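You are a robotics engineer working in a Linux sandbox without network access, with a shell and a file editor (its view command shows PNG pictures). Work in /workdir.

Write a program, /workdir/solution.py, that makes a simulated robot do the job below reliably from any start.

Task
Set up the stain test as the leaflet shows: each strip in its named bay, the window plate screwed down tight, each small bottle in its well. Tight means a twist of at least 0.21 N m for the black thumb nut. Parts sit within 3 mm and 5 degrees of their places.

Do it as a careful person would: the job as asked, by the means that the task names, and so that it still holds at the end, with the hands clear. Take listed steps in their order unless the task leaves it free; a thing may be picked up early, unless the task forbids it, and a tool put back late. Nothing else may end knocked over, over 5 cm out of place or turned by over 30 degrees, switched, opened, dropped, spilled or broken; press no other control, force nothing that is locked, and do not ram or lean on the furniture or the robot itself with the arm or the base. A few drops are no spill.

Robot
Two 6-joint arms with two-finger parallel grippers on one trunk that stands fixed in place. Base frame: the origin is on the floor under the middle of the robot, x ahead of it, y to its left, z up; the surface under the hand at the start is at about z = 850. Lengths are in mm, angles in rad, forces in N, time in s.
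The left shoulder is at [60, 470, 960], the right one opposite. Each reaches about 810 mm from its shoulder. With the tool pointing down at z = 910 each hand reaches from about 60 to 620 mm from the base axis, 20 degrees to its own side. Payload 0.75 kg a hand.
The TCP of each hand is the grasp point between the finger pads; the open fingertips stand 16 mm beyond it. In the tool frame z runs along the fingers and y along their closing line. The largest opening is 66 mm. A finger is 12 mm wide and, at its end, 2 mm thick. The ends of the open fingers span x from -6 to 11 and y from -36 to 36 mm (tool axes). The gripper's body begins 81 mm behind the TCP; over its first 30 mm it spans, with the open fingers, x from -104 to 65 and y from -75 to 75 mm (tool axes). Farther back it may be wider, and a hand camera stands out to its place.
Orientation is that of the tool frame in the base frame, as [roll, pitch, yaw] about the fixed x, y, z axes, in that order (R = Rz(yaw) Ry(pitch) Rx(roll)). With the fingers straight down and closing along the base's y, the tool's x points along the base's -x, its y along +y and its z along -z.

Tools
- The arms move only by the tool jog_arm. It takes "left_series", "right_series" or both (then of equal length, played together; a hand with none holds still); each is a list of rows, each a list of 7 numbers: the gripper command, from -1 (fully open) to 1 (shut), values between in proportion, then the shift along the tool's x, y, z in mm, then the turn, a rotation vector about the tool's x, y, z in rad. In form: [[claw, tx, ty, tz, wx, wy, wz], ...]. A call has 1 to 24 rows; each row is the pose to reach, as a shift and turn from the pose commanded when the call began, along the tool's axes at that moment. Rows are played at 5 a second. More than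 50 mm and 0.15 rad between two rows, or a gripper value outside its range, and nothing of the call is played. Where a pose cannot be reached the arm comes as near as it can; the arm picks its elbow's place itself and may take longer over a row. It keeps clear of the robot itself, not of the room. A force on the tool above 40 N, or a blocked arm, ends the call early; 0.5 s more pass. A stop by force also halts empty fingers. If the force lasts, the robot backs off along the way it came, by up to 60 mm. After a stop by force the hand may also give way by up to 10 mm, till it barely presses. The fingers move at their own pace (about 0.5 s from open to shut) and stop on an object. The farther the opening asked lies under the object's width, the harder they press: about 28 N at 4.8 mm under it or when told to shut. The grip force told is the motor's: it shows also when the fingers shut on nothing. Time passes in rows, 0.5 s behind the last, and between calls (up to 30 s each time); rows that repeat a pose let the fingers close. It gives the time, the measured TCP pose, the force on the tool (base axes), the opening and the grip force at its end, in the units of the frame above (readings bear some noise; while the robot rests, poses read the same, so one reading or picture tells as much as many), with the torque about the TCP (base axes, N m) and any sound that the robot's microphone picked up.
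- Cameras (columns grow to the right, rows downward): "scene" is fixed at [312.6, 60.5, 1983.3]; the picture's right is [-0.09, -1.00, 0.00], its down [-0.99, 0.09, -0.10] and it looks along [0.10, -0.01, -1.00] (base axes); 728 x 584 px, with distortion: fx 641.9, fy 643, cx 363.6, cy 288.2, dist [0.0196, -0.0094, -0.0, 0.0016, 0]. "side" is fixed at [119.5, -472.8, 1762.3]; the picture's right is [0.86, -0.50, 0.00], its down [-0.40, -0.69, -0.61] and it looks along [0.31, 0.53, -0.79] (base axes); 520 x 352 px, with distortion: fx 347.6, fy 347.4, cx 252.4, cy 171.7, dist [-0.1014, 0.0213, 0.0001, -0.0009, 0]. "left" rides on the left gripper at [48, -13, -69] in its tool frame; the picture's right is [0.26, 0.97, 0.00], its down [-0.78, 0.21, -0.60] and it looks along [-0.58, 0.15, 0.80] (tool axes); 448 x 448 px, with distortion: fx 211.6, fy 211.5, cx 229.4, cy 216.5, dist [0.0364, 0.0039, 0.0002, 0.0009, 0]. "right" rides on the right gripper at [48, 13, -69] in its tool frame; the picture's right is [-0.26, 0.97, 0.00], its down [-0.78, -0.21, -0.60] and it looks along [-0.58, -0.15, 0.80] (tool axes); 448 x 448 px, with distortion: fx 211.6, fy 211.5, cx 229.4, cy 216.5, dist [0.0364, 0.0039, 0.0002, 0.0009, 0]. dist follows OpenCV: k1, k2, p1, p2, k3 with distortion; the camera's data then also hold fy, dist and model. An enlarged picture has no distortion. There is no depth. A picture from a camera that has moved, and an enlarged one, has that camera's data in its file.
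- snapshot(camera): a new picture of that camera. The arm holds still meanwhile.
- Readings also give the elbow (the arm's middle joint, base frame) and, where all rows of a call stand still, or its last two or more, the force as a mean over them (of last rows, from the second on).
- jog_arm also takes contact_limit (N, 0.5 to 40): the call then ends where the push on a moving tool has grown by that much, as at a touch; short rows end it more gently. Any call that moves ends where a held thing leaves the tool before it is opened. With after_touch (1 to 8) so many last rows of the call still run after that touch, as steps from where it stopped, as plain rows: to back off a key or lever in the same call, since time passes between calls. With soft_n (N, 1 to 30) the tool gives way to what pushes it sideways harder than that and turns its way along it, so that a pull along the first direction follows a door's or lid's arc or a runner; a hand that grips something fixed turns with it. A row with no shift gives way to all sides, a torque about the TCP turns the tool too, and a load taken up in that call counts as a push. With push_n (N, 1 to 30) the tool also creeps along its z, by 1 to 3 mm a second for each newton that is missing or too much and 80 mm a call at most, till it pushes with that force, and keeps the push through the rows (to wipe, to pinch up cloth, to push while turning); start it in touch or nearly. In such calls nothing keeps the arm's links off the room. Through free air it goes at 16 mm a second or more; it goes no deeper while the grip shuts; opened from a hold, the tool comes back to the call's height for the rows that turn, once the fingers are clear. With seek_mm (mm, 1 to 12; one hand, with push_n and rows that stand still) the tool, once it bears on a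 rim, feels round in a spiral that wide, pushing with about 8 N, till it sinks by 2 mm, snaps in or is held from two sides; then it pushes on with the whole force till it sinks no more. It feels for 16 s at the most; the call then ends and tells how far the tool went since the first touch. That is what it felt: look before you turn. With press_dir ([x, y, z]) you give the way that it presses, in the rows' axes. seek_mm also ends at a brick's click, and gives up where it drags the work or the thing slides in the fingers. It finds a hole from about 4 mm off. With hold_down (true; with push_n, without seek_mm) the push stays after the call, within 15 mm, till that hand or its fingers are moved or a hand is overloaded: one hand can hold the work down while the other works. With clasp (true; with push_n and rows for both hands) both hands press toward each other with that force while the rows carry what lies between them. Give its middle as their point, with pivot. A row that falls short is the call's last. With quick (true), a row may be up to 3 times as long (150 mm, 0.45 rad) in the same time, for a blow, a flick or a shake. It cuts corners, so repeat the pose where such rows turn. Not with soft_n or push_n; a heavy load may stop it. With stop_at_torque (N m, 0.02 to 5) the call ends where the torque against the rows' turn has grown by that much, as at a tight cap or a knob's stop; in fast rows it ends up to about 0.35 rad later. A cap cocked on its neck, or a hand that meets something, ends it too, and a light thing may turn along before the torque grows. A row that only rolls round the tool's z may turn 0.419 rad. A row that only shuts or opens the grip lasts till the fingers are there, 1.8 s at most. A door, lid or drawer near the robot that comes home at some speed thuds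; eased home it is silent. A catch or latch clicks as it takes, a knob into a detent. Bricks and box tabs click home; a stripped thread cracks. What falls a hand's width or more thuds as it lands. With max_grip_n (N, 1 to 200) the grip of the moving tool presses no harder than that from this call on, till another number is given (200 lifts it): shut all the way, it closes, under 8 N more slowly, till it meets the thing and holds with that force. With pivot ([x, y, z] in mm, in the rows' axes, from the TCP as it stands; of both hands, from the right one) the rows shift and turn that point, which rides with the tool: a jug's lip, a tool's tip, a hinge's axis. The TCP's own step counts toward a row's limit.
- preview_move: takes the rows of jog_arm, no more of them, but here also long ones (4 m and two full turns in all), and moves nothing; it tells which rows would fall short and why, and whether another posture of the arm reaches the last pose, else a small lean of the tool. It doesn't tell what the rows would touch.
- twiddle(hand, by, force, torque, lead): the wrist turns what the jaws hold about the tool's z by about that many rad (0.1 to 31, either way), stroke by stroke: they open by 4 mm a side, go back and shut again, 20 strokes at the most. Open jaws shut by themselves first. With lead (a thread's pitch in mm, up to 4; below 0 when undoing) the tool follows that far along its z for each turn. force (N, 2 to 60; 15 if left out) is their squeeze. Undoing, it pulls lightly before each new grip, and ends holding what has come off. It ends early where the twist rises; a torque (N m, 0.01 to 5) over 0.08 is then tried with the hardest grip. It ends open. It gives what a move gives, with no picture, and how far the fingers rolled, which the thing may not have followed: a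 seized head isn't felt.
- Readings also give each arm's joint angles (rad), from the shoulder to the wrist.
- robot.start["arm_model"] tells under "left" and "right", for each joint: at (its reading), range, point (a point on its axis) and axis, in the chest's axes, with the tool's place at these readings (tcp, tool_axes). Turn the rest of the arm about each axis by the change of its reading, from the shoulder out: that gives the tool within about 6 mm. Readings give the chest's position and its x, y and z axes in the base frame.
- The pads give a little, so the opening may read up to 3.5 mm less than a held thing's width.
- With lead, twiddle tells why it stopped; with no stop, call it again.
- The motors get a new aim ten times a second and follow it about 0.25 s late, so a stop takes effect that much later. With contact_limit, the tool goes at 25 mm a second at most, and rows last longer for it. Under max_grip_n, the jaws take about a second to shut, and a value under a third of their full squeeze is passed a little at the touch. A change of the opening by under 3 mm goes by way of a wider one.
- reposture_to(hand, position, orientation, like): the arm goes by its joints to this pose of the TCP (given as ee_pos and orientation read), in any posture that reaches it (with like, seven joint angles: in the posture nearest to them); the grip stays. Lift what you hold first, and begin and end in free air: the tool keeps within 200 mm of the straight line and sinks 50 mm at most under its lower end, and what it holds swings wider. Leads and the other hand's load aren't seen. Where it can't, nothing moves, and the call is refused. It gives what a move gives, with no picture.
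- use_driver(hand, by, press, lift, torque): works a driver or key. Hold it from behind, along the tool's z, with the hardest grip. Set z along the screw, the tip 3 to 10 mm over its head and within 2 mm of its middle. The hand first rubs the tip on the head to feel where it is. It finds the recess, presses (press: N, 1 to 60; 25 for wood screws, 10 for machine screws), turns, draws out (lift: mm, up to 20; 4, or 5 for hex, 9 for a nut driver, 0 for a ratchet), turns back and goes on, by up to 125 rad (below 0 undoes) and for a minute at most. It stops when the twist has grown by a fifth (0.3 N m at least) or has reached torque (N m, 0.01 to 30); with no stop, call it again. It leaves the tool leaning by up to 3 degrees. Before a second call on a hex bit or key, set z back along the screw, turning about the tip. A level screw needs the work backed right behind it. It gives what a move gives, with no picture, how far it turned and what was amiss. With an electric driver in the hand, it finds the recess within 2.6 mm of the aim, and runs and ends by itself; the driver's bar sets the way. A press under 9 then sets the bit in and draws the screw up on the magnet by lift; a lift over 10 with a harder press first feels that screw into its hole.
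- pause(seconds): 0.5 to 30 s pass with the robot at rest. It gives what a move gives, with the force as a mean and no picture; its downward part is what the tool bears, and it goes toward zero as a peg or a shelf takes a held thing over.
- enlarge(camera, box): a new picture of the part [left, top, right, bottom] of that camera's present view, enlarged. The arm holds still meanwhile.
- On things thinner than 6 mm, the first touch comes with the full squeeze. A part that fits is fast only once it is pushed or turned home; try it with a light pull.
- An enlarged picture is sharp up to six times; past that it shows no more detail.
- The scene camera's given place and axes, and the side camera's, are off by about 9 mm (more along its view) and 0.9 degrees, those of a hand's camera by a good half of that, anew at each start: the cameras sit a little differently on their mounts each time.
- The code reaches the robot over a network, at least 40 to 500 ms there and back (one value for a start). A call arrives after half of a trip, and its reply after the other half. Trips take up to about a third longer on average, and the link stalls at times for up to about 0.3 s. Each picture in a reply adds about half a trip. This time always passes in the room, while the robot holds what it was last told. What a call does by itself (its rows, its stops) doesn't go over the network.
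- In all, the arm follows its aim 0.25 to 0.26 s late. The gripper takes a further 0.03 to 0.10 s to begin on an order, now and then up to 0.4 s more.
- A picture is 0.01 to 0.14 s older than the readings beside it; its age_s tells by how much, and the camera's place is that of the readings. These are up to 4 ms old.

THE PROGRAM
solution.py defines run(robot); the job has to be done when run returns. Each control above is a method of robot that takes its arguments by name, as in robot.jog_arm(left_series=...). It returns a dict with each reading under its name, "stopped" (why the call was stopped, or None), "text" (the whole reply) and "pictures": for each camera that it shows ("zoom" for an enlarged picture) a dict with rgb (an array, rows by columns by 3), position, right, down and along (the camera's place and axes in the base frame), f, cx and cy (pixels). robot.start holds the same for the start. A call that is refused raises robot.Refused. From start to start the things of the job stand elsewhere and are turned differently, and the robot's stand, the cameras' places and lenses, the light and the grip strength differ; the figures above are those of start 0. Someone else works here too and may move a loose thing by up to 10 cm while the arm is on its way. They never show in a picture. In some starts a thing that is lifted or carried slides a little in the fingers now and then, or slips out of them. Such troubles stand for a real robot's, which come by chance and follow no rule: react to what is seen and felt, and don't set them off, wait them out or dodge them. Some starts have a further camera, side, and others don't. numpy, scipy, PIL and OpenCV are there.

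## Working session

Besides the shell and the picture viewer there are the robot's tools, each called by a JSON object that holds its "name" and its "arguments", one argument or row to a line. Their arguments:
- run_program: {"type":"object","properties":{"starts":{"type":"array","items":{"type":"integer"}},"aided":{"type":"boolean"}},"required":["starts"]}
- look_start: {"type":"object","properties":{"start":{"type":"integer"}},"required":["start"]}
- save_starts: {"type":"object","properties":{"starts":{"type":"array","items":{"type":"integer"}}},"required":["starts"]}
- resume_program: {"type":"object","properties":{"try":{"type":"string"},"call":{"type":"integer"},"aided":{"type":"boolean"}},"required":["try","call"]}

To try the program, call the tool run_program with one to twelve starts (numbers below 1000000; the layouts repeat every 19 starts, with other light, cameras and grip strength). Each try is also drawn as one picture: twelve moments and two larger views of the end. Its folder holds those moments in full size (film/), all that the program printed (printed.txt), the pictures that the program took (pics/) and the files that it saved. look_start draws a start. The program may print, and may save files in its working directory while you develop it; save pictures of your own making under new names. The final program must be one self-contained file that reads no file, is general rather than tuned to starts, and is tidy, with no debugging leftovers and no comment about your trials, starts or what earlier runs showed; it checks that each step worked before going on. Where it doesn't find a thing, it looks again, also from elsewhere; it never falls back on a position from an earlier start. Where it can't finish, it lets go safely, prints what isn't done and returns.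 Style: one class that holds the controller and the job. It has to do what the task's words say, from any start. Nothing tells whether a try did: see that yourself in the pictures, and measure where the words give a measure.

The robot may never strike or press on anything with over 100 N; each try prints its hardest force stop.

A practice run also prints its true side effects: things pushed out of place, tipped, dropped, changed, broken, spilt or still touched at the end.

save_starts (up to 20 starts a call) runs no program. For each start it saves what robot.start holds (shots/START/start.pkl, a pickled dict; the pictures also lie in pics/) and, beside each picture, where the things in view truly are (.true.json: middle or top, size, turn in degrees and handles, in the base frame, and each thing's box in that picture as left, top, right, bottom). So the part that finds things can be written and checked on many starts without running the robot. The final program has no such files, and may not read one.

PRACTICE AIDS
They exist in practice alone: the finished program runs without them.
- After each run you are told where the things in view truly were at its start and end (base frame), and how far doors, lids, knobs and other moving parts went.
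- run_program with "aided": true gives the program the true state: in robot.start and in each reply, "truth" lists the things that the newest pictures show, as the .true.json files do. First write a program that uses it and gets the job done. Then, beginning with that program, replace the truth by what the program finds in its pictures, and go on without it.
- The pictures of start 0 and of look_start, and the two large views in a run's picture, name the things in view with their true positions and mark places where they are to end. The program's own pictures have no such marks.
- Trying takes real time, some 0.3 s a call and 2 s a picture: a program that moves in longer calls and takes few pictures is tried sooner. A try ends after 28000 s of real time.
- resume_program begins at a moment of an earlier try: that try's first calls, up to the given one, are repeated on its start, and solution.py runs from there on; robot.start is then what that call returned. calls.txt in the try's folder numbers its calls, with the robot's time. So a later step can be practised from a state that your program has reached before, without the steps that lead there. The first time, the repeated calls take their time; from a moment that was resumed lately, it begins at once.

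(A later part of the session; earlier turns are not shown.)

```bash
cd /workdir; ls; wc -l src/*.py; cat mk.sh env.sh e.py sh.sh
```

```text
__pycache__
cams.pkl
dev.py
e.py
ed.py
env.sh
fake.py
fing.pkl
hand.pkl
lg.sh
lint.py
mk.sh
mont.py
off.py
old
on.pkl
pics
plot.py
runs
sh.sh
shots
solution.py
src
src_023
start0
t1.py
t2.py
t3.py
t4.py
t5.py
t6.py
t7.py
t8.py
t9.py
v
   112 src/a_geom.py
   100 src/b_shape.py
   235 src/c_vision.py
   101 src/d_arm.py
   161 src/e_things.py
   106 src/f_room.py
    85 src/g_survey.py
    83 src/h0_head.py
   156 src/h1_move.py
   265 src/h2_see.py
    86 src/h3_plan.py
   213 src/h4_carry.py
    90 src/h5_screw.py
    73 src/h6_job.py
    88 src/z_wrap.py
  1954 total
cat src/[a-h]*.py src/z_wrap.py e.py > solution.py; python -m py_compile solution.py
export MALLOC_MMAP_THRESHOLD_=1000000000 MALLOC_TRIM_THRESHOLD_=1000000000 OMP_NUM_THREADS=1 OPENBLAS_NUM_THREADS=1
def experiment(robot):
    Dev(robot).do_job()
# sh.sh RUN START from to : log lines without the noise
sed -n "$3,$4p" runs/$1_start$2/log.txt | sed -E 's/stops so far: [0-9]+(, the hardest at [0-9]+ N)?( \| )?//; s/ +/ /g; s/\[ /[/g; s/the commanded pose is now the measured one//; s/\(the readings are from after the stop\)//' | grep -vE '^#[0-9]+ t[0-9]+ \| *$' | cut -c1-${W:-200}
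```

```bash
cd /workdir; cat src/a_geom.py src/b_shape.py src/c_vision.py
```

```text
from collections import Counter
from contextlib import suppress
from functools import partial
from itertools import compress, product
from types import SimpleNamespace as Record

import cv2
import numpy as np
from numpy.linalg import inv, norm
from scipy import ndimage
from scipy.optimize import linprog
from scipy.spatial import ConvexHull
from scipy.spatial.transform import Rotation

# ---------------------------------------------------------------- rigid motions

DEG = np.pi / 180
UP = np.array([0.0, 0.0, 1.0])


def frame(R=None, p=None):
    T = np.eye(4)
    if R is not None:
        T[:3, :3] = R
    if p is not None:
        T[:3, 3] = p
    return T


def rot(v):
    return cv2.Rodrigues(np.asarray(v, float))[0]


def rot_log(R):
    return Rotation.from_matrix(R).as_rotvec()


def rot_z(a):
    c, s = np.cos(a), np.sin(a)
    return np.array([[c, -s, 0], [s, c, 0], [0, 0, 1.0]])


def skew(v):
    return np.array([[0, -v[2], v[1]], [v[2], 0, -v[0]], [-v[1], v[0], 0.0]])


def wrap(a, period=2 * np.pi):
    return (a + period / 2) % period - period / 2


def unit(v):
    v = np.asarray(v, float)
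    return v / np.maximum(norm(v, axis=-1, keepdims=True), 1e-9)


def apply(T, points):
    return np.asarray(points, float) @ T[:3, :3].T + T[:3, 3]


def flat(x, y, z, yaw=0.0):
    """A level pose."""
    return frame(rot_z(yaw), [x, y, z])


def yaw_of(T):
    return np.arctan2(T[1, 0] - T[0, 1], T[0, 0] + T[1, 1])


def tilt_of(T):
    return np.arccos(np.clip(T[..., 2, 2], -1, 1))


def shifted(T, shift, turn=np.zeros(3)):
    """One pose or many, shifted and turned in place."""
    T = T.copy()
    T[..., :3, 3] += shift
    if np.any(turn):
        T[..., :3, :3] = rot(turn) @ T[..., :3, :3]
    return T


def motion(twist, centre):
    """The rigid motion that turns by twist[3:] about centre and shifts by twist[:3]."""
    R = rot(twist[3:])
    return frame(R, centre + twist[:3] - R @ centre)


def gap(A, B):
    """Shift and turn, in the common frame, that take pose A to pose B."""
    return np.r_[B[:3, 3] - A[:3, 3], rot_log(B[:3, :3] @ A[:3, :3].T)]


def blend(A, B, s):
    return motion(gap(A, B) * s, A[:3, 3]) @ A


def move_twist(source, target):
    """Matrix that restates a small twist about the point source as one about the point target."""
    M = np.eye(6)
    M[:3, 3:] = -skew(target - source)
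    return M


def spread(mm, deg):
    """Covariance of a twist from standard deviations (one number or three each)."""
    return np.diag(np.r_[np.broadcast_to(mm, 3), np.broadcast_to(deg, 3) * DEG] ** 2.0)


def turned(cov, R):
    M = np.kron(np.eye(2), R)
    return M @ cov @ M.T

# ---------------------------------------------------------------- shapes of the things

COLOURS = dict(table=(88, 118, 152), wood=(215, 170, 112), black=(42, 41, 40), finger=(36, 34, 33),
               red=(165, 36, 26), yellow=(200, 158, 24), plastic=(140, 136, 124), pine=(205, 172, 108),
               composite=(135, 84, 48), metal=(150, 142, 134), steel=(160, 135, 105), paper=(228, 220, 208))
MATERIALS = list(COLOURS)


def box_outline(x, y, size_x, size_y):
    return np.array([x, y]) + np.array([[-1, -1], [1, -1], [1, 1], [-1, 1]]) * [size_x / 2, size_y / 2]


def round_outline(x, y, radius, n=32):
    a = 2 * np.pi * np.arange(n) / n
    return np.c_[x + radius * np.cos(a), y + radius * np.sin(a)]


def prism_planes(outline, z0, z1):
    side = unit(np.roll(outline, -1, 0) - outline)
    n = np.c_[side[:, 1], -side[:, 0]]
    walls = np.c_[n, np.zeros(len(n)), -(n * outline).sum(1)]
    return np.vstack([walls, [0, 0, 1, -z1], [0, 0, -1, z0]])


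def edge_rows(a, b, outward, cone, radius, step):
    """Samples along an edge: point, tangent, outward direction, cosine of its normal cone, rounding."""
    n = max(1, int(round(norm(b - a) / step)))
    points = a + (b - a) * ((np.arange(n) + 0.5) / n)[:, None]
    return np.c_[points, np.tile(np.r_[unit(b - a), unit(outward), cone, radius], (n, 1))]


def prism_edges(outline, z0, z1, bevel, step, hole=False, top_only=False):
    """Edge samples of a prism, or of a hole through one; an outline of many corners stands for a circle."""
    count, sign, rows = len(outline), -1 if hole else 1, []
    centre, circle = outline.mean(0), count > 12
    for a, b in zip(outline, np.roll(outline, -1, 0)):
        along = unit(b - a)
        out = sign * np.array([along[1], -along[0]])
        bulge = norm(a - centre) - norm((a + b) / 2 - centre) if circle else 0
        inset = out * (bevel - sign * bulge)
        for z, up in [(z1 - bevel, 1)] + ([] if top_only else [(z0 + bevel, -1)]):
            rows.append(edge_rows(np.r_[a - inset, z], np.r_[b - inset, z], np.r_[out, up],
                                  -0.5 if top_only else 0.7, bevel, step))
    if hole or top_only or z1 - z0 < 7:
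        return np.vstack(rows)
    if circle:
        uprights = [(centre, out, 0.7071, norm(outline[0] - centre)) for out in round_outline(0, 0, 1, 4)]
    else:
        half = np.cos(np.pi / count)
        outs = unit(unit(outline - np.roll(outline, 1, 0)) + unit(outline - np.roll(outline, -1, 0)))
        uprights = [(c - out * bevel / half, out, half, bevel) for c, out in zip(outline, outs)]
    rows += [edge_rows(np.r_[c, z0 + bevel + 1], np.r_[c, z1 - bevel - 1], np.r_[out, 0], cone, radius, step)
             for c, out, cone, radius in uprights]
    return np.vstack(rows)


def prism(material, outline, z0, z1, holes=(), bevel=0.0, step=3.0, top_only=False, use_edges=True):
    edges = [prism_edges(outline, z0, z1, bevel, step, False, top_only)]
    edges += [prism_edges(h, z0, z1, 0.0, step, True, top_only) for h in holes]
    coarse = lambda o: o[::2] if len(o) > 12 else o
    corners = np.vstack([np.c_[outline, np.full(len(outline), z)] for z in (z0, z1)])
    return solid(material, prism_planes(coarse(outline), z0, z1), corners,
                 np.vstack(edges) if use_edges else np.zeros((0, 11)),
                 [prism_planes(coarse(h), z0 - 1, z1 + 1) for h in holes])


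def solid(material, planes, corners, edges, holes=()):
    centre = (corners.min(0) + corners.max(0)) / 2
    return Record(material=MATERIALS.index(material), planes=planes, holes=holes, edges=edges, corners=corners,
                  centre=centre, radius=norm(corners - centre, axis=1).max(), half=corners.max(0) - centre,
                  round=len(corners) > 16)


def hull(material, corners, edges=np.zeros((0, 11))):
    corners = np.asarray(corners, float)
    return solid(material, np.unique(ConvexHull(corners).equations.round(5), axis=0), corners, edges)


def cone(material, z0, r0, z1, r1, step=2.5):
    """A slim cone, with samples along its sides and across its tip."""
    sides = np.vstack([edge_rows(z0 * UP + 2 * UP, z1 * UP - UP, np.r_[out, 0], 0.7071, 0, step)
                       for out in round_outline(0, 0, 1, 4)])
    sides[:, 10] = np.interp(sides[:, 2], [z0, z1], [r0, r1])
    ends = [np.c_[round_outline(0, 0, r, 12), np.full(12, z)] for z, r in ((z0, r0), (z1, r1))]
    return hull(material, np.vstack(ends), np.vstack([sides, prism_edges(round_outline(0, 0, r1, 16), z1 - 1, z1, 0, step)[::2]]))


def wedge(material, tip, base, step=2.0):
    """The solid between two quadrilaterals, with samples on its long edges and round its tip."""
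    tip, base = np.asarray(tip, float), np.asarray(base, float)
    middle, following = (tip.mean(0) + base.mean(0)) / 2, [1, 2, 3, 0]
    faces = unit(np.cross(base[following] - tip, tip[following] - base))
    faces *= np.sign((faces * (tip - middle)).sum(1))[:, None]
    end = unit(np.cross(tip[2] - tip[0], tip[3] - tip[1]))
    end *= np.sign(end @ (tip[0] - middle))
    edges = [(tip[i], base[i], faces[i], faces[i - 1]) for i in range(4)]
    edges += [(tip[i], tip[following[i]], faces[i], end) for i in range(4)]
    rows = [edge_rows(a, b, m + n, unit(m + n) @ m, 0.0, step) for a, b, m, n in edges]
    return hull(material, np.vstack([tip, base]), np.vstack(rows))

# ---------------------------------------------------------------- fitting shapes to pictures


def make_view(picture):
    """A pinhole view of a picture; pose takes camera axes (right, down, along) to the base frame."""
    rgb, f = np.ascontiguousarray(picture["rgb"]), float(picture["f"])
    cx, cy = float(picture["cx"]), float(picture["cy"])
    if picture.get("dist") is not None:
        K = np.array([[f, 0, cx], [0, picture.get("fy", f), cy], [0, 0, 1]])
        maps = cv2.initUndistortRectifyMap(K, np.asarray(picture["dist"], float), None,
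                                           np.array([[f, 0, cx], [0, f, cy], [0, 0, 1]]), rgb.shape[1::-1], cv2.CV_32F)
        rgb = cv2.remap(rgb, *maps, cv2.INTER_CUBIC, borderMode=cv2.BORDER_REPLICATE)
    axes = np.array([picture["right"], picture["down"], picture["along"]], float).T
    u, _, vt = np.linalg.svd(axes)
    return Record(rgb=rgb, smooth=cv2.GaussianBlur(rgb.astype(np.float32), (0, 0), 0.8), f=f,
                  centre=np.array([cx, cy]), size=np.array(rgb.shape[1::-1]), pose=frame(u @ vt, picture["position"]))


def project(view, points):
    local = apply(inv(view.pose), points)
    return view.centre + view.f * local[..., :2] / np.maximum(local[..., 2:], 1e-3), local[..., 2]


def in_view(view, pixels, margin=0):
    return ((pixels >= margin) & (pixels <= view.size - 1 - margin)).all(-1)


def sample(image, pixels):
    pixels = np.asarray(pixels, np.float32)
    grid = pixels.reshape(len(pixels), -1, 2)
    values = cv2.remap(image, grid, None, cv2.INTER_LINEAR, borderMode=cv2.BORDER_REPLICATE)
    return values.reshape(pixels.shape[:-1] + image.shape[2:])


def span_inside(planes, origin, directions):
    """Where rays enter and leave a convex body."""
    rate = directions @ planes[:, :3].T
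    t = -(planes[:, :3] @ origin + planes[:, 3]) / np.where(np.abs(rate) < 1e-9, 1e-9, rate)
    entering = rate <= -1e-9
    return np.where(entering, t, -np.inf).max(1), np.where(entering, np.inf, t).min(1)


def cast(bodies, origin, directions):
    """First hit of each ray among bodies (pairs of shape and pose): distance, material and body number."""
    depth = np.full(len(directions), np.inf)
    material, owner = np.zeros(len(directions), int), np.full(len(directions), -1)
    for number, (shape, pose) in enumerate(bodies):
        o, d = apply(inv(pose), origin), directions @ pose[:3, :3]
        for part in shape:
            to = part.centre - o
            near = np.flatnonzero(to @ to - np.maximum(d @ to, 0) ** 2 < part.radius ** 2)
            enter, leave = span_inside(part.planes, o, d[near])
            for hole in part.holes:
                start, end = span_inside(hole, o, d[near])
                enter = np.where((start <= enter) & (enter < end), end, enter)
            hit = (enter < leave) & (enter > 0) & (enter < depth[near])
            depth[near[hit]], material[near[hit]], owner[near[hit]] = enter[hit], part.material, number
    return depth, material, owner


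def contrast_table():
    """For each pair of materials the change of colour that marks their border (zero: no usable border)."""
    table = np.zeros((len(MATERIALS), len(MATERIALS), 3))
    for (i, a), (j, b) in product(enumerate(MATERIALS), repeat=2):
        ca, cb = np.array(COLOURS[a], float), np.array(COLOURS[b], float)
        dark = [m in ("black", "finger") for m in (a, b)]
        if i == j or all(dark) or "steel" in (a, b) or (a == "black" and b in ("plastic", "pine", "composite")):
            continue
        if any(dark):
            table[i, j] = unit(ca - cb)
        elif a in ("red", "yellow") and b != a:
            table[i, j] = unit(unit(ca) * (unit(ca) @ cb) - cb)
        elif norm(unit(ca) - unit(cb)) > 0.13:
            table[i, j] = 1.6 * unit(unit(ca) - unit(cb))
    return table


CONTRAST = contrast_table()
METAL, FINGER, STEEL, PAPER, *BRIGHT = (MATERIALS.index(m) for m in ("metal", "finger", "steel", "paper", "red", "yellow"))


def outline_samples(view, bodies, others, limit=700):
    """The points of the bodies' outlines that the view shows, each with its normal and colour change."""
    origin, rows, kinds = view.pose[:3, 3], [], []
    for number, (shape, pose) in enumerate(bodies):
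        R = pose[:3, :3]
        for part in shape:
            e = part.edges
            rows.append(np.c_[apply(pose, e[:, :3]), e[:, 3:6] @ R.T, e[:, 6:9] @ R.T, e[:, 9:], np.arange(len(e))])
            kinds += [(number, part.material)] * len(e)
    e, kinds = np.vstack(rows), np.array(kinds)
    sight = e[:, :3] - origin
    across = np.cross(e[:, 3:6], unit(sight))
    normal = unit(across)
    facing = (normal * e[:, 6:9]).sum(1)
    crease = e[:, 9] < 0
    sideways = e[:, 6:9] - np.outer(np.ones(len(e)), bodies[0][1][:3, 2]) * (e[:, 6:9] @ bodies[0][1][:3, 2])[:, None]
    normal *= np.sign(np.where(crease, (normal * sideways).sum(1), facing))[:, None]
    distance = norm(sight, axis=1)
    lean = np.clip(e[:, 10] / np.maximum(distance * norm(across, axis=1), 1e-6), 0, 0.9)[:, None]
    inward = unit(sight - e[:, 3:6] * (sight * e[:, 3:6]).sum(1)[:, None])
    normal = normal * np.sqrt(1 - lean ** 2) - inward * lean
    points = e[:, :3] + normal * e[:, 10:11]
    pixels, depth = project(view, points)
    keep = np.flatnonzero((np.abs(facing) > e[:, 9]) & (depth > 15) & in_view(view, pixels, 4)
                          & (norm(across, axis=1) > 0.25))
    keep = keep[np.linspace(0, len(keep) - 1, min(len(keep), 2 * limit)).astype(int)]
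    points, normal, kinds, distance = points[keep], normal[keep], kinds[keep], distance[keep]
    side = np.maximum(0.6 + 0.5 * np.minimum(e[keep, 10], 2), 2.0 * distance / view.f)[:, None] * normal
    everything, n = list(bodies) + list(others), len(points)
    probes = np.vstack([points - side, points + side, points + 2.5 * side, points - 2.0 * side])
    reach, material, owner = cast(everything, origin, unit(probes - origin))
    inner, outer = material[:n], material[n:2 * n]
    metal = ((inner == METAL) | (outer == METAL) | (outer == PAPER)) & ~np.isin(inner, BRIGHT)
    colour = CONTRAST[inner, outer]
    good = (owner[:n] == kinds[:, 0]) & (inner == kinds[:, 1]) & (reach[:n] > distance - 25)
    good &= (norm(colour, axis=1) > 0) | (metal & (outer != STEEL))
    good &= (reach[n:2 * n] > distance - 6) & (material[2 * n:3 * n] == outer) & (material[3 * n:] == inner)
    good &= (outer != FINGER) | (inner == FINGER)
    good = np.flatnonzero(good)
    good = good[np.linspace(0, len(good) - 1, min(len(good), limit)).astype(int)]
    return Record(points=points[good], normals=normal[good], colour=colour[good], metal=metal[good],
                  index=keep[good])


def image_normals(view, points, normals):
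    pixels, depth = project(view, points)
    n = normals @ view.pose[:3, :3]
    return pixels, unit(n[:, :2]), view.f / np.maximum(depth * norm(n[:, :2], axis=1), 1e-3)


def edge_response(change, samples):
    """How well changes of colour (samples by places by 3) fit the border expected at each sample."""
    return np.where(samples.metal[:, None], 0.8 * norm(change, axis=-1), np.einsum("nkc,nc->nk", change, samples.colour))


def find_edges(view, samples, D, reach):
    """Distance in pixels from each sample, moved by D, to its edge in the picture, and that edge's strength."""
    points, normals = apply(D, samples.points), samples.normals @ D[:3, :3].T
    pixels, across, scale = image_normals(view, points, normals)
    steps = np.arange(-int(reach) - 3, int(reach) + 4)
    line = pixels[:, None] + steps[None, :, None] * across[:, None]
    beside = 1.2 * across[:, None, ::-1] * [1, -1]
    profile = sum(sample(view.smooth, line + k * beside) for k in (-1, 0, 1)) / 3
    response = edge_response((profile[:, :-2] - profile[:, 2:]) / 2, samples)
    left, mid, right = response[:, :-2], response[:, 1:-1], response[:, 2:]
    offsets = steps[2:-2]
    merit = np.where((mid >= left) & (mid > right), np.sqrt(np.maximum(mid, 0)), 0) * np.exp(-0.7 * (offsets / reach) ** 2)
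    rows, best = np.arange(len(points)), merit.argmax(1)
    l, m, r = left[rows, best], mid[rows, best], right[rows, best]
    offset = offsets[best] + np.clip(0.5 * (l - r) / np.minimum(l - 2 * m + r, -1e-6), -0.5, 0.5)
    strength = np.where((merit[rows, best] > 0) & in_view(view, pixels, 3), m, 0)
    return offset, strength, points, normals * scale[:, None]


def best_shifts(view, samples, reach, count):
    """The picture shifts, up to reach pixels, at which the outline meets the most edges."""
    pick = np.linspace(0, len(samples.points) - 1, min(len(samples.points), 220)).astype(int)
    few = Record(colour=samples.colour[pick], metal=samples.metal[pick])
    pixels, across, _ = image_normals(view, samples.points[pick], samples.normals[pick])
    step = max(1.5, reach / 16)
    soft = cv2.GaussianBlur(view.smooth, (0, 0), 0.7 * step)
    axis = np.arange(-int(reach / step), int(reach / step) + 1) * step
    shifts = np.stack(np.meshgrid(axis, axis), -1).reshape(-1, 2)
    at, probe = pixels[:, None] + shifts, 1.3 * step * across[:, None]
    response = edge_response(sample(soft, at - probe) - sample(soft, at + probe), few)
    score = (np.clip(response / 45, -0.3, 1) * in_view(view, at)).mean(0) - 0.04 * (shifts ** 2).sum(1) / reach ** 2
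    score = score.reshape(len(axis), -1)
    peaks = np.flatnonzero(score == ndimage.maximum_filter(score, 5))
    return shifts[peaks[np.argsort(-score.ravel()[peaks])][:count]]


def refine(views, samples, twist, centre, prior, reaches):
    """Robust Gauss-Newton steps on the twist; returns it with the information that the edges gave."""
    information, found, total = np.zeros((6, 6)), 0.0, 0
    for reach in reaches:
        D = motion(twist, centre)
        J, offset, strength = [], [], []
        for view, s in zip(views, samples):
            if len(s.points):
                o, m, points, normals = find_edges(view, s, D, reach)
                J.append(np.c_[normals, np.cross(points - centre - twist[:3], normals)])
                offset.append(o)
                strength.append(m)
        J, offset, strength = np.vstack(J), np.concatenate(offset), np.concatenate(strength)
        trust = np.clip((strength - 1.2) / 5, 0, 1) / (0.25 + len(J) / 60)
        step = np.zeros(6)
        for width in np.array([1.0, 0.6, 0.4, 0.3]) * max(reach, 2.5):
            weight = trust / (1 + ((offset - J @ step) / width) ** 2) ** 2 * min(1, (4 / reach) ** 2)
            information = J.T @ (J * weight[:, None])
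            step = np.linalg.solve(information + prior, J.T @ (weight * offset) - prior @ twist)
        twist = twist + step
        found, total = ((strength > 2.0) / (1 + ((offset - J @ step) / 1.3) ** 4)).sum(), len(J)
    return Record(twist=twist, information=information, count=found, share=found / max(total, 1))


def fit(views, bodies, others, centre, cov, tries=3):
    """The rigid motion D of the bodies, about centre and within cov, that best explains the views.

    share is the part of the expected outline that was found, information what the edges tell of the twist."""
    centre, prior = np.asarray(centre, float), inv(cov)
    moved = lambda D: [(shape, D @ pose) for shape, pose in bodies]

    def samples_at(twist):
        D, sets = motion(twist, centre), []
        for view in views:
            s = outline_samples(view, moved(D), others)
            s.points, s.normals = apply(inv(D), s.points), s.normals @ D[:3, :3]
            sets.append(s)
        return sets

    best = Record(twist=np.zeros(6), information=np.zeros((6, 6)), count=0.0, share=0.0, merit=-np.inf)
    first = samples_at(best.twist)
    view, s = max(zip(views, first), key=lambda pair: len(pair[1].points))
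    if len(s.points) >= 8:
        middle = s.points.mean(0)
        J = view.f / project(view, middle)[1] * view.pose[:3, :2].T @ move_twist(centre, middle)[:3]
        seen = J @ cov @ J.T + 0.25 * np.eye(2)
        reach = float(np.clip(3 * np.sqrt(np.linalg.eigvalsh(seen)[-1]), 4, 0.3 * view.size[0]))
        for shift in best_shifts(view, s, reach, tries):
            twist = cov @ J.T @ np.linalg.solve(seen, shift)
            for reaches in ([min(12, 3 + reach / 3), min(8, 3 + reach / 6)], [6, 4], [3, 3]):
                sets = samples_at(twist)
                if sum(len(s.points) for s in sets) < 8:
                    break
                result = refine(views, sets, twist, centre, prior, reaches)
                twist = result.twist
            else:
                result.merit = result.share * min(1, result.count / 30) - 0.004 * twist @ prior @ twist
                best = max(best, result, key=lambda r: r.merit)
                if best.merit > 0.8:
                    break
    best.D, best.cov = motion(best.twist, centre), inv(best.information + prior)
    return best
```

```bash
cd /workdir; cat src/d_arm.py src/e_things.py src/f_room.py
```

```text
# ---------------------------------------------------------------- the arms

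HANDS = ("left", "right")
SIDE = dict(left=1, right=-1)
SHOULDER = {hand: np.array([60.0, 470 * side, 960]) for hand, side in SIDE.items()}
UPPER_ARM, CRANK, FOREARM, TOOL_LENGTH = np.hypot(60, 300), np.arctan2(60, 300), 300.0, 199.7
JOINT_LOW = np.array([-2.6, -1.7, CRANK + 0.3, -2.6, 0.2, -2.9])
JOINT_HIGH = np.array([2.6, 1.18, 2.9, 2.6, 2.1, 2.9])
DOWN = np.diag([-1.0, 1, -1])
OPENING = 66.0


def grip_for(opening):
    return float(np.clip(1 - 2 * opening / OPENING, -1, 1))


def turns(axis, angles):
    """Rotation matrices about x, y or z (axis 0, 1 or 2) for an array of angles."""
    c, s, i, j = np.cos(angles), np.sin(angles), (axis + 1) % 3, (axis + 2) % 3
    R = np.zeros(np.shape(angles) + (3, 3))
    R[..., axis, axis], R[..., i, i], R[..., j, j], R[..., j, i], R[..., i, j] = 1, c, c, s, -s
    return R


def chain(hand, q):
    """Tool pose, elbow, wrist and joint axes at the joint angles q (one set or many)."""
    a, b, c, d, e, f = np.moveaxis(np.asarray(q, float), -1, 0)
    waist = turns(2, a)
    forearm = waist @ turns(1, b + c)
    rolled = forearm @ turns(2, d)
    R = rolled @ turns(1, e) @ turns(2, f)
    elbow = SHOULDER[hand] + UPPER_ARM * (waist @ turns(1, b + CRANK))[..., 2]
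    wrist = elbow + FOREARM * forearm[..., 2]
    tool = np.zeros(R.shape[:-2] + (4, 4))
    tool[..., :3, :3], tool[..., :3, 3], tool[..., 3, 3] = R, wrist + TOOL_LENGTH * R[..., 2], 1
    axes = [waist[..., 2], waist[..., 1], waist[..., 1], forearm[..., 2], rolled[..., 1], R[..., 2]]
    return Record(tool=tool, elbow=elbow, wrist=wrist, axes=axes)


def forward(hand, q):
    return chain(hand, q).tool


def inverse(hand, T):
    """Joint angles, elbow up, for one tool pose or many; out of reach the arm comes out straight."""
    w = T[..., :3, 3] - TOOL_LENGTH * T[..., :3, 2] - SHOULDER[hand]
    a = np.arctan2(w[..., 1], w[..., 0])
    bend = np.arccos(np.clip(((w ** 2).sum(-1) - UPPER_ARM ** 2 - FOREARM ** 2) / (2 * UPPER_ARM * FOREARM), -1, 1))
    b = (np.arctan2(np.hypot(w[..., 0], w[..., 1]), w[..., 2]) - CRANK
         - np.arctan2(FOREARM * np.sin(bend), UPPER_ARM + FOREARM * np.cos(bend)))
    M = np.swapaxes(turns(2, a) @ turns(1, b + bend + CRANK), -1, -2) @ T[..., :3, :3]
    return np.stack([a, b, bend + CRANK, np.arctan2(M[..., 1, 2], M[..., 0, 2]),
                     np.arccos(np.clip(M[..., 2, 2], -1, 1)), np.arctan2(M[..., 2, 1], -M[..., 2, 0])], -1)


def leeway(q):
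    """How far each joint is from the nearer end of its range."""
    return np.minimum(q - JOINT_LOW, JOINT_HIGH - q)


def jacobian(hand, q):
    c = chain(hand, q)
    points = [SHOULDER[hand], SHOULDER[hand], c.elbow, c.wrist, c.wrist, c.wrist]
    return np.stack([np.concatenate([np.cross(axis, c.tool[..., :3, 3] - p), axis], -1)
                     for axis, p in zip(c.axes, points)], -1)


# An arm's errors: joint zeros, sag, the shoulder's pose, the hand's pose on the wrist, and what is left near by.
ZEROS, SAG, FOOT, WRIST, LOCAL = (slice(i, i + 6) for i in range(0, 30, 6))
ERROR_SPREAD = np.r_[[2 * DEG] * 6, [1 * DEG] * 6, 20, 20, 10, [1.2 * DEG] * 3, [2] * 3, [1 * DEG] * 3,
                     [1] * 3, [0.3 * DEG] * 3]


def sag(hand, q):
    """How much each joint gives under gravity for a unit of its sag term."""
    return jacobian(hand, q)[..., 2, :] * [0, 1 / 500, 1 / 300, 1 / 200, 1 / 200, 0]


def true_tool(arm, q):
    """Where the tool really is when the motors read q."""
    e, hand = arm.errors, arm.hand
    T = forward(hand, q + e[ZEROS] + sag(hand, q) * e[SAG])
    return shifted(motion(e[FOOT], SHOULDER[hand]) @ T @ motion(e[WRIST], np.zeros(3)), *np.split(e[LOCAL], 2))


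def motor_angles(arm, T, rounds=2):
    """The motor readings at which the tool really is at T; with no rounds the sag is left out."""
    e, hand = arm.errors, arm.hand
    T = inv(motion(e[FOOT], SHOULDER[hand])) @ shifted(T, *np.split(-e[LOCAL], 2)) @ inv(motion(e[WRIST], np.zeros(3)))
    q = unsagged = inverse(hand, T) - e[ZEROS]
    for _ in range(rounds):
        q = unsagged - sag(hand, q) * e[SAG]
    return q


def error_effects(arm, q):
    """The twist of the tool for a unit of each error."""
    J, T = jacobian(arm.hand, q), forward(arm.hand, q)
    return np.hstack([J, J * sag(arm.hand, q), move_twist(SHOULDER[arm.hand], T[:3, 3]),
                      np.kron(np.eye(2), T[:3, :3]), np.eye(6)])

# ---------------------------------------------------------------- the things of the job
# Each has its origin under its middle. The plank lies along its y; a strip, the plate and its rest along their x.

TABLE = 850.0
PLANK_TOP, STRIP_TOP, PLATE_TOP, STUD_TOP, STUD_Y = 40.0, 65.0, 73.0, 87.0, 125.0
BAYS = dict(plastic=75.0, pine=0.0, composite=-75.0)
WELLS = dict(red=(20.0, 185.0), yellow=(20.0, -185.0))
# A thumb nut: how far it drops over its stud, its pitch, the angle between its flats, the opening that clears it,
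# the turns that bring it near the plate, and the twist aimed at (N m; at least 0.21 is asked for).
NUT_DROP, THREAD_PITCH, FLAT, NUT_OPENING, RUN_DOWN, TIGHT = 7.0, 1.25, 36 * DEG, 46.0, 5.2, 0.34
FINGER_TIP = np.array([[-0.2, 0, 16], [9.8, 0, 16], [9.8, 1.8, 16], [-0.2, 2, 16]])
FINGER_BASE = np.array([[-25.5, 7, -55], [20.6, 5.7, -38], [20.6, 25.3, -38], [-25.5, 25, -55]])


def plank_shape():
    bays = [box_outline(0, y, 101, 51) for y in BAYS.values()]
    return ([prism("wood", box_outline(0, 0, 140, 440), 0, PLANK_TOP, bevel=3.5, step=5),
             prism("black", box_outline(0, 0, 116.2, 215.1), PLANK_TOP, PLANK_TOP + 5, bays)]
            + [prism(colour, round_outline(*at, 27.8), PLANK_TOP, PLANK_TOP + 16, [round_outline(*at, 23.5)])
               for colour, at in WELLS.items()]
            + [prism("steel", round_outline(0, y, 4), PLANK_TOP, STUD_TOP, use_edges=False) for y in (STUD_Y, -STUD_Y)])


def strip_shape(material):
    return [prism(material, box_outline(0, 0, 100, 50), 0, 25, bevel=2)]


def plate_shape():
    holes = [round_outline(x, 0, 4.75, 16) for x in (STUD_Y, -STUD_Y)] + [round_outline(x, 0, 16) for x in BAYS.values()]
    return [prism("metal", box_outline(0, 0, 283.5, 50), 0, 8, holes, top_only=True)]


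def rest_shape():
    return [prism("wood", box_outline(x, 0, length, width), 0, 14, bevel=1)
            for x, length, width in ((105, 12, 70), (-105, 12, 70), (0, 198, 20))]


def nut_shape():
    return [prism("black", round_outline(0, 0, 16, 10), 6, 18, bevel=0.3, step=2),
            prism("black", round_outline(0, 0, 8, 16), 0, 6)]


def bottle_shape(colour):
    return [prism(colour, round_outline(0, 0, 22.2), 0, 99.2, bevel=2.6),
            prism(colour, round_outline(0, 0, 17.2), 97, 117.6, bevel=1), cone(colour, 117.6, 5.8, 140, 2.45)]


def upper_part(shape, z):
    """The shape without its edges below z."""
    return [Record(**{**vars(part), "edges": part.edges[part.edges[:, 2] >= z]}) for part in shape]


def block(low, high):
    """A box to keep clear of; what is seen against it has edges of no set colour."""
    (x, y, _), (length, width, _) = np.add(low, high) / 2, np.subtract(high, low)
    return [prism("paper", box_outline(x, y, length, width), low[2], high[2], use_edges=False)]


def both_fingers(points, opening):
    return [(points + [0, opening / 2, 0]) * [1, side, 1] for side in (1, -1)]


def finger_shape(opening):
    outline = (17, -38), (22, -45), (22, -56), (19, -81), (-23, -81), (-24, -58), (-15, -52)
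    root = np.array([[x, y, z] for x, z in outline for y in (5, 25)])
    return ([wedge("finger", *ends) for ends in zip(both_fingers(FINGER_TIP, opening), both_fingers(FINGER_BASE, opening))]
            + [hull("finger", corners) for corners in both_fingers(root, opening)])


def grasp(lean, offset, low):
    """The tool's pose on a thing: closing along its y, leaning about that, the fingers' lowest corner at height low."""
    tip = [offset + 7 * np.sin(lean), 0, low + 5 * abs(np.sin(lean))]
    return frame(rot([0, -lean, 0]) @ DOWN, tip) @ flat(-4.8, 0, -16)


def grasps_round(centres, past, sides=(0,)):
    """Grasps from all round, with the fingertips so far past a centre; sides turn their closing line about x."""
    return [frame(rot([side * DEG, 0, 0]) @ rot([0, lean * DEG, 0]) @ DOWN, centre) @ flat(-4.8, 0, past - 16)
            for centre, side, lean in product(centres, sides, range(0, 360, 15))]


def bulk(part):
    """Points that fill a part."""
    axes = [np.linspace(-half, half, 2 * int(half / 5) + 3) for half in part.half]
    points = part.centre + np.stack(np.meshgrid(*axes), -1).reshape(-1, 3)
    return points[(points @ part.planes[:, :3].T + part.planes[:, 3]).max(1) < 0.1]


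def make_thing(name, shape, place=None, symmetry=1, falls=(), grasps=(), spares=(), rolls=(0,), ledges=(), let_fall=0.0):
    """A thing that looks the same in symmetry turns about its z, and that may also lie turned by falls (degrees).

    Its grasps are given by lean, offset and height; spares are for when none of them will do. On the way into its
    place on the plank it may catch on ledges of the given heights. It is let go let_fall above that place."""
    corners, centre = np.vstack([part.corners for part in shape]), shape[0].centre
    rests = [rot(np.multiply(turn, DEG)) for turn in [(0, 0, 0), *falls]]
    grasps = [(lean * DEG, offset, low) for lean, offset, low in grasps]
    return Record(name=name, shape=shape, material=MATERIALS[shape[0].material], corners=corners, centre=centre,
                  size=np.ptp(corners, axis=0), bulk=np.vstack([bulk(part) for part in shape]),
                  outline=np.vstack([part.edges[::3, :3] for part in shape] + [corners[::3]]),
                  variants=np.array([flat(0, 0, 0, 2 * np.pi * i / symmetry) for i in range(symmetry)]),
                  rests=[frame(R, np.r_[-(R @ centre)[:2], -(corners @ R[2]).min()]) for R in rests],
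                  grasps=np.array([grasp(*way) for way in grasps]), spares=np.reshape(spares, (-1, 4, 4)),
                  grasp_costs=np.array([(offset / 14) ** 2 + 0.3 * (lean < 0) for lean, offset, _ in grasps]),
                  rolls=np.multiply(rolls, DEG), place=place, ledges=ledges, let_fall=let_fall,
                  pose=None, doubtful=False, mounted=False, attempts=0, turns=0.0, tight=False)


def make_strip(material):
    return make_thing(f"{material} strip", strip_shape(material), flat(0, BAYS[material], PLANK_TOP), 2,
                      falls=[(90, 0, 0), (0, 90, 0)], grasps=product(range(-35, 51, 5), range(-28, 29, 14), [9]),
                      spares=grasps_round([(x, 0, 12.5) for x in (-25, 0, 25)], 3, (0, 90)),
                      rolls=(0, -8, 8, -15, 15), ledges=[5])


def make_plate():
    return make_thing("window plate", plate_shape(), flat(0, 0, STRIP_TOP, np.pi / 2), 2,
                      grasps=product(range(-35, 51, 5), (-12, 0, 12), [-2.5]),
                      spares=[grasp(lean * DEG, 0, 2.5) for lean in range(-35, 51, 5)], ledges=[22, 9], let_fall=5)


def make_nut():
    return make_thing("thumb nut", nut_shape(), None, 10, falls=[(90, 0, 0), (180, 0, 0)],
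                      grasps=product(range(-35, 46, 5), [0], [5]), spares=grasps_round([(0, 0, 10)], 2.5), ledges=[NUT_DROP])


def make_bottle(sauce, colour):
    return make_thing(f"{sauce} bottle", bottle_shape(colour), flat(*WELLS[colour], PLANK_TOP), 24, falls=[(0, 90, 0)],
                      grasps=product(range(-35, 71, 5), [0], [58]), spares=grasps_round([(0, 0, 62)], 7), ledges=[16])


def caught_poses(thing):
    """How a thing may lie against its place when it is caught on a ledge, all round or on one side."""
    for height in thing.ledges:
        yield flat(0, 0, height)
        for x, y in ((1, 0), (-1, 0), (0, 1), (0, -1)):
            yield frame(rot([y * height / thing.size[1], x * height / thing.size[0], 0]), height / 2 * UP)


def alike(thing, A, B):
    """Whether a thing looks nearly the same at two poses."""
    return (norm(apply(A - B, thing.centre)) < 4
            and np.einsum("ij,nij->n", A[:3, :3], (B @ thing.variants)[:, :3, :3]).max() > 1 + 2 * np.cos(9 * DEG))


def fallen(thing, pose, bodies):
    """The pose in which a thing, coming down from above pose, lies on the table or on bodies."""
    points, centre = apply(pose, thing.bulk), apply(pose, thing.centre)
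    sky = centre + 1e5 * UP
    floor = np.maximum(sky[2] - cast(bodies, sky, unit(points - sky))[0], TABLE)
    lifts = np.c_[np.ones(len(points)), (points - centre)[:, 1], (centre - points)[:, 0]]
    rise, *tilt = linprog([1, 0, 0], -lifts, points[:, 2] - floor, bounds=[(None, None), (-0.6, 0.6), (-0.6, 0.6)]).x
    return motion(np.r_[0, 0, rise, np.arctan(tilt), 0], centre) @ pose


def bench(plank_pose, leaflet_y):
    """What stands round the work, as shapes and poses: the leaflet, the wall, and the eight-sided panel on its easel."""
    panel = block([-20, -378, -157], [40, 378, 157])
    return ([(block([0, -220, -100], [350, 220, 0]), plank_pose @ frame(rot([0, -54 * DEG, 0]), [88, leaflet_y, 0])),
             (block([295, -1500, 0], [500, 1500, 1000]), plank_pose), (block([-150, 700, 0], [300, 1100, 700]), plank_pose)]
            + [(panel, plank_pose @ frame(rot([turn * DEG, 0, 0]), [-145, 870, 365])) for turn in (-45, 0, 45)])

# ---------------------------------------------------------------- room and reach

ROOMY = 40.0
RISE, BACK_OFF = 35.0, 35.0
EXTRA_CARRY, USUAL_CROWDING = 7.0, 0.7


def finger_balls():
    u, v, w = (a.reshape(-1, 1) for a in np.meshgrid(np.linspace(0, 1, 5), [0, 1], np.linspace(0, 1, 9) ** 1.3))
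    across = lambda c: (1 - v) * ((1 - u) * c[0] + u * c[1]) + v * ((1 - u) * c[3] + u * c[2])
    return (1 - w) * across(FINGER_TIP) + w * across(FINGER_BASE)


FINGER_BALLS = finger_balls()
FINGERS = slice(0, 2 * len(FINGER_BALLS))
BODY = slice(FINGERS.stop, None)


def arm_balls(arm, q, T, opening, load=np.zeros((0, 3))):
    """Balls that cover an arm, its hand and points of its load, for many postures: centres and radii."""
    body = ([[x, y, -95, 26] for x in (-22, 6) for y in np.linspace(-62, 62, 7)]
            + [[x, y, z, 30] for x in (-85, -58) for y in (-10, 10) for z in (-112, -130)]
            + [[x, side * (opening / 2 + 15), -65, 18] for x in (-11, 9) for side in (1, -1)]
            + [[52, -13 * SIDE[arm.hand], -86, 19], [32, -13 * SIDE[arm.hand], -95, 18]]
            + [[0, 0, -140, 42], [0, 0, -170, 42], [0, 0, -TOOL_LENGTH, 42]])
    points = np.vstack(both_fingers(FINGER_BALLS, opening) + [load])
    local = np.vstack([np.c_[points, np.full(len(points), 2.0)], body])
    hand = local[:, :3] @ np.swapaxes(T[:, :3, :3], 1, 2) + T[:, None, :3, 3]
    wrist, shoulder = hand[:, -1:], SHOULDER[arm.hand]
    elbow = apply(motion(arm.errors[FOOT], shoulder), chain(arm.hand, q + arm.errors[ZEROS]).elbow)[:, None]
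    links = [wrist + (elbow - wrist) * np.linspace(0, 1, 7)[1:, None], 0.8 * elbow + 0.2 * shoulder]
    return np.concatenate([hand, *links], 1), np.r_[local[:, 3], 40, 36, 36, 40, 52, 60, 58]


def gaps(centres, radii, obstacles):
    """How far each ball is, up to ROOMY, from the table and from obstacles (shape, pose and margin)."""
    points, radii = centres.reshape(-1, 3), np.broadcast_to(radii, centres.shape[:-1]).ravel()
    room = np.minimum(points[:, 2] - TABLE - radii, ROOMY)
    low, high = points.min(0) - radii.max() - ROOMY, points.max(0) + radii.max() + ROOMY
    for shape, pose, margin in obstacles:
        for part in shape:
            centre, extent = apply(pose, part.centre), np.abs(pose[:3, :3]) @ part.half + margin
            if (centre + extent < low).any() or (centre - extent > high).any():
                continue
            near = np.arange(len(points))
            for axis in (2, 1, 0):
                near = near[np.abs(points[near, axis] - centre[axis]) < extent[axis] + radii[near] + ROOMY]
            local = np.abs((points[near] - centre) @ pose[:3, :3])
            out = local - part.half
            if part.round:
                out = np.c_[np.hypot(local[:, 0], local[:, 1]) - part.half[0], out[:, 2]]
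            distance = norm(np.maximum(out, 0), axis=1) + np.minimum(out.max(1), 0)
            room[near] = np.minimum(room[near], distance - radii[near] - margin)
    return room.reshape(centres.shape[:-1])


def standoff(arm, T, back=BACK_OFF):
    """Where the tool comes from, and goes back to, when it works at T: above it, back along the fingers, in reach."""
    T = shifted(T, RISE * UP + back * unit(UP - T[:3, 2]))
    poses = np.array([shifted(T, way * unit((SHOULDER[arm.hand] - T[:3, 3]) * [1, 1, 0])) for way in range(0, 80, 4)])
    return poses[(leeway(motor_angles(arm, poses))[:, 2] > 0.15).argmax()]


def strain(arm, T):
    """How awkward tool poses are for an arm: leaning, stretched or near a joint's end; inf where out of reach."""
    q = motor_angles(arm, T, rounds=0)
    left = leeway(q)
    cost = ((np.pi - tilt_of(T)) / (25 * DEG)) ** 2 + 0.05 * (q[..., 3] ** 2 + q[..., 5] ** 2)
    cost += (np.maximum([0.3, 0.3, 0.6, 0.3, 0.3, 0.3] - left, 0) ** 2).sum(-1) / 0.25 ** 2
    return np.where(left.min(-1) > 0.05, cost, np.inf)


def work_strain(arm, T):
    """The strain of going down to tool poses from above."""
    cost, possible = np.full(T.shape[:-2], np.inf), (T[..., 2, 2] < -0.25) & (np.abs(T[..., 2, 1]) < 0.6)
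    cost[possible] = strain(arm, T[possible])
    possible = np.isfinite(cost)
    cost[possible] = (cost[possible] + strain(arm, shifted(T[possible], RISE * UP))) / 2
    return cost


def crowding(arm, T, opening, obstacles, lifts=(0, RISE / 2, RISE), leave=0.0):
    """How closely the arm passes obstacles at and above tool poses; inf where a margin falls short by over leave."""
    poses = np.concatenate([shifted(T, lift * UP) for lift in lifts])
    room = gaps(*arm_balls(arm, motor_angles(arm, poses, rounds=0), poses, opening), obstacles)
    room = room.reshape(len(lifts), len(T), -1).min(0)
    closeness = np.minimum(room[:, FINGERS].min(1) / 1.3, room[:, BODY].min(1) / 6)
    return np.where(room.min(1) > -leave, 2.5 * np.exp(-np.maximum(closeness, -0.5)), np.inf)


def cheapest_chain(costs, paid, ends, spots, stops=3):
    """The cheapest chain of carries to one of the ends, with at most so many stops at spots.

    costs tells what it costs to work at each node in each way (an arm and a grasp), paid what holding the thing in
    each way has cost so far. Gives the total and, for each carry, its way and the node where it ends."""
    arrival = costs + paid
    end, way = np.unravel_index(arrival[ends].argmin(), (len(ends), len(paid)))
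    total, carries = arrival[ends[end], way], [(way, ends[end])]
    if stops and len(spots):
        departure = costs[spots] + arrival[spots].min(1, keepdims=True) + EXTRA_CARRY
        longer, later = cheapest_chain(costs, departure.min(0), ends, spots, stops - 1)
        spot = spots[departure[:, later[0][0]].argmin()]
        if longer < total:
            total, carries = longer, [(arrival[spot].argmin(), spot)] + later
    return total, carries
```

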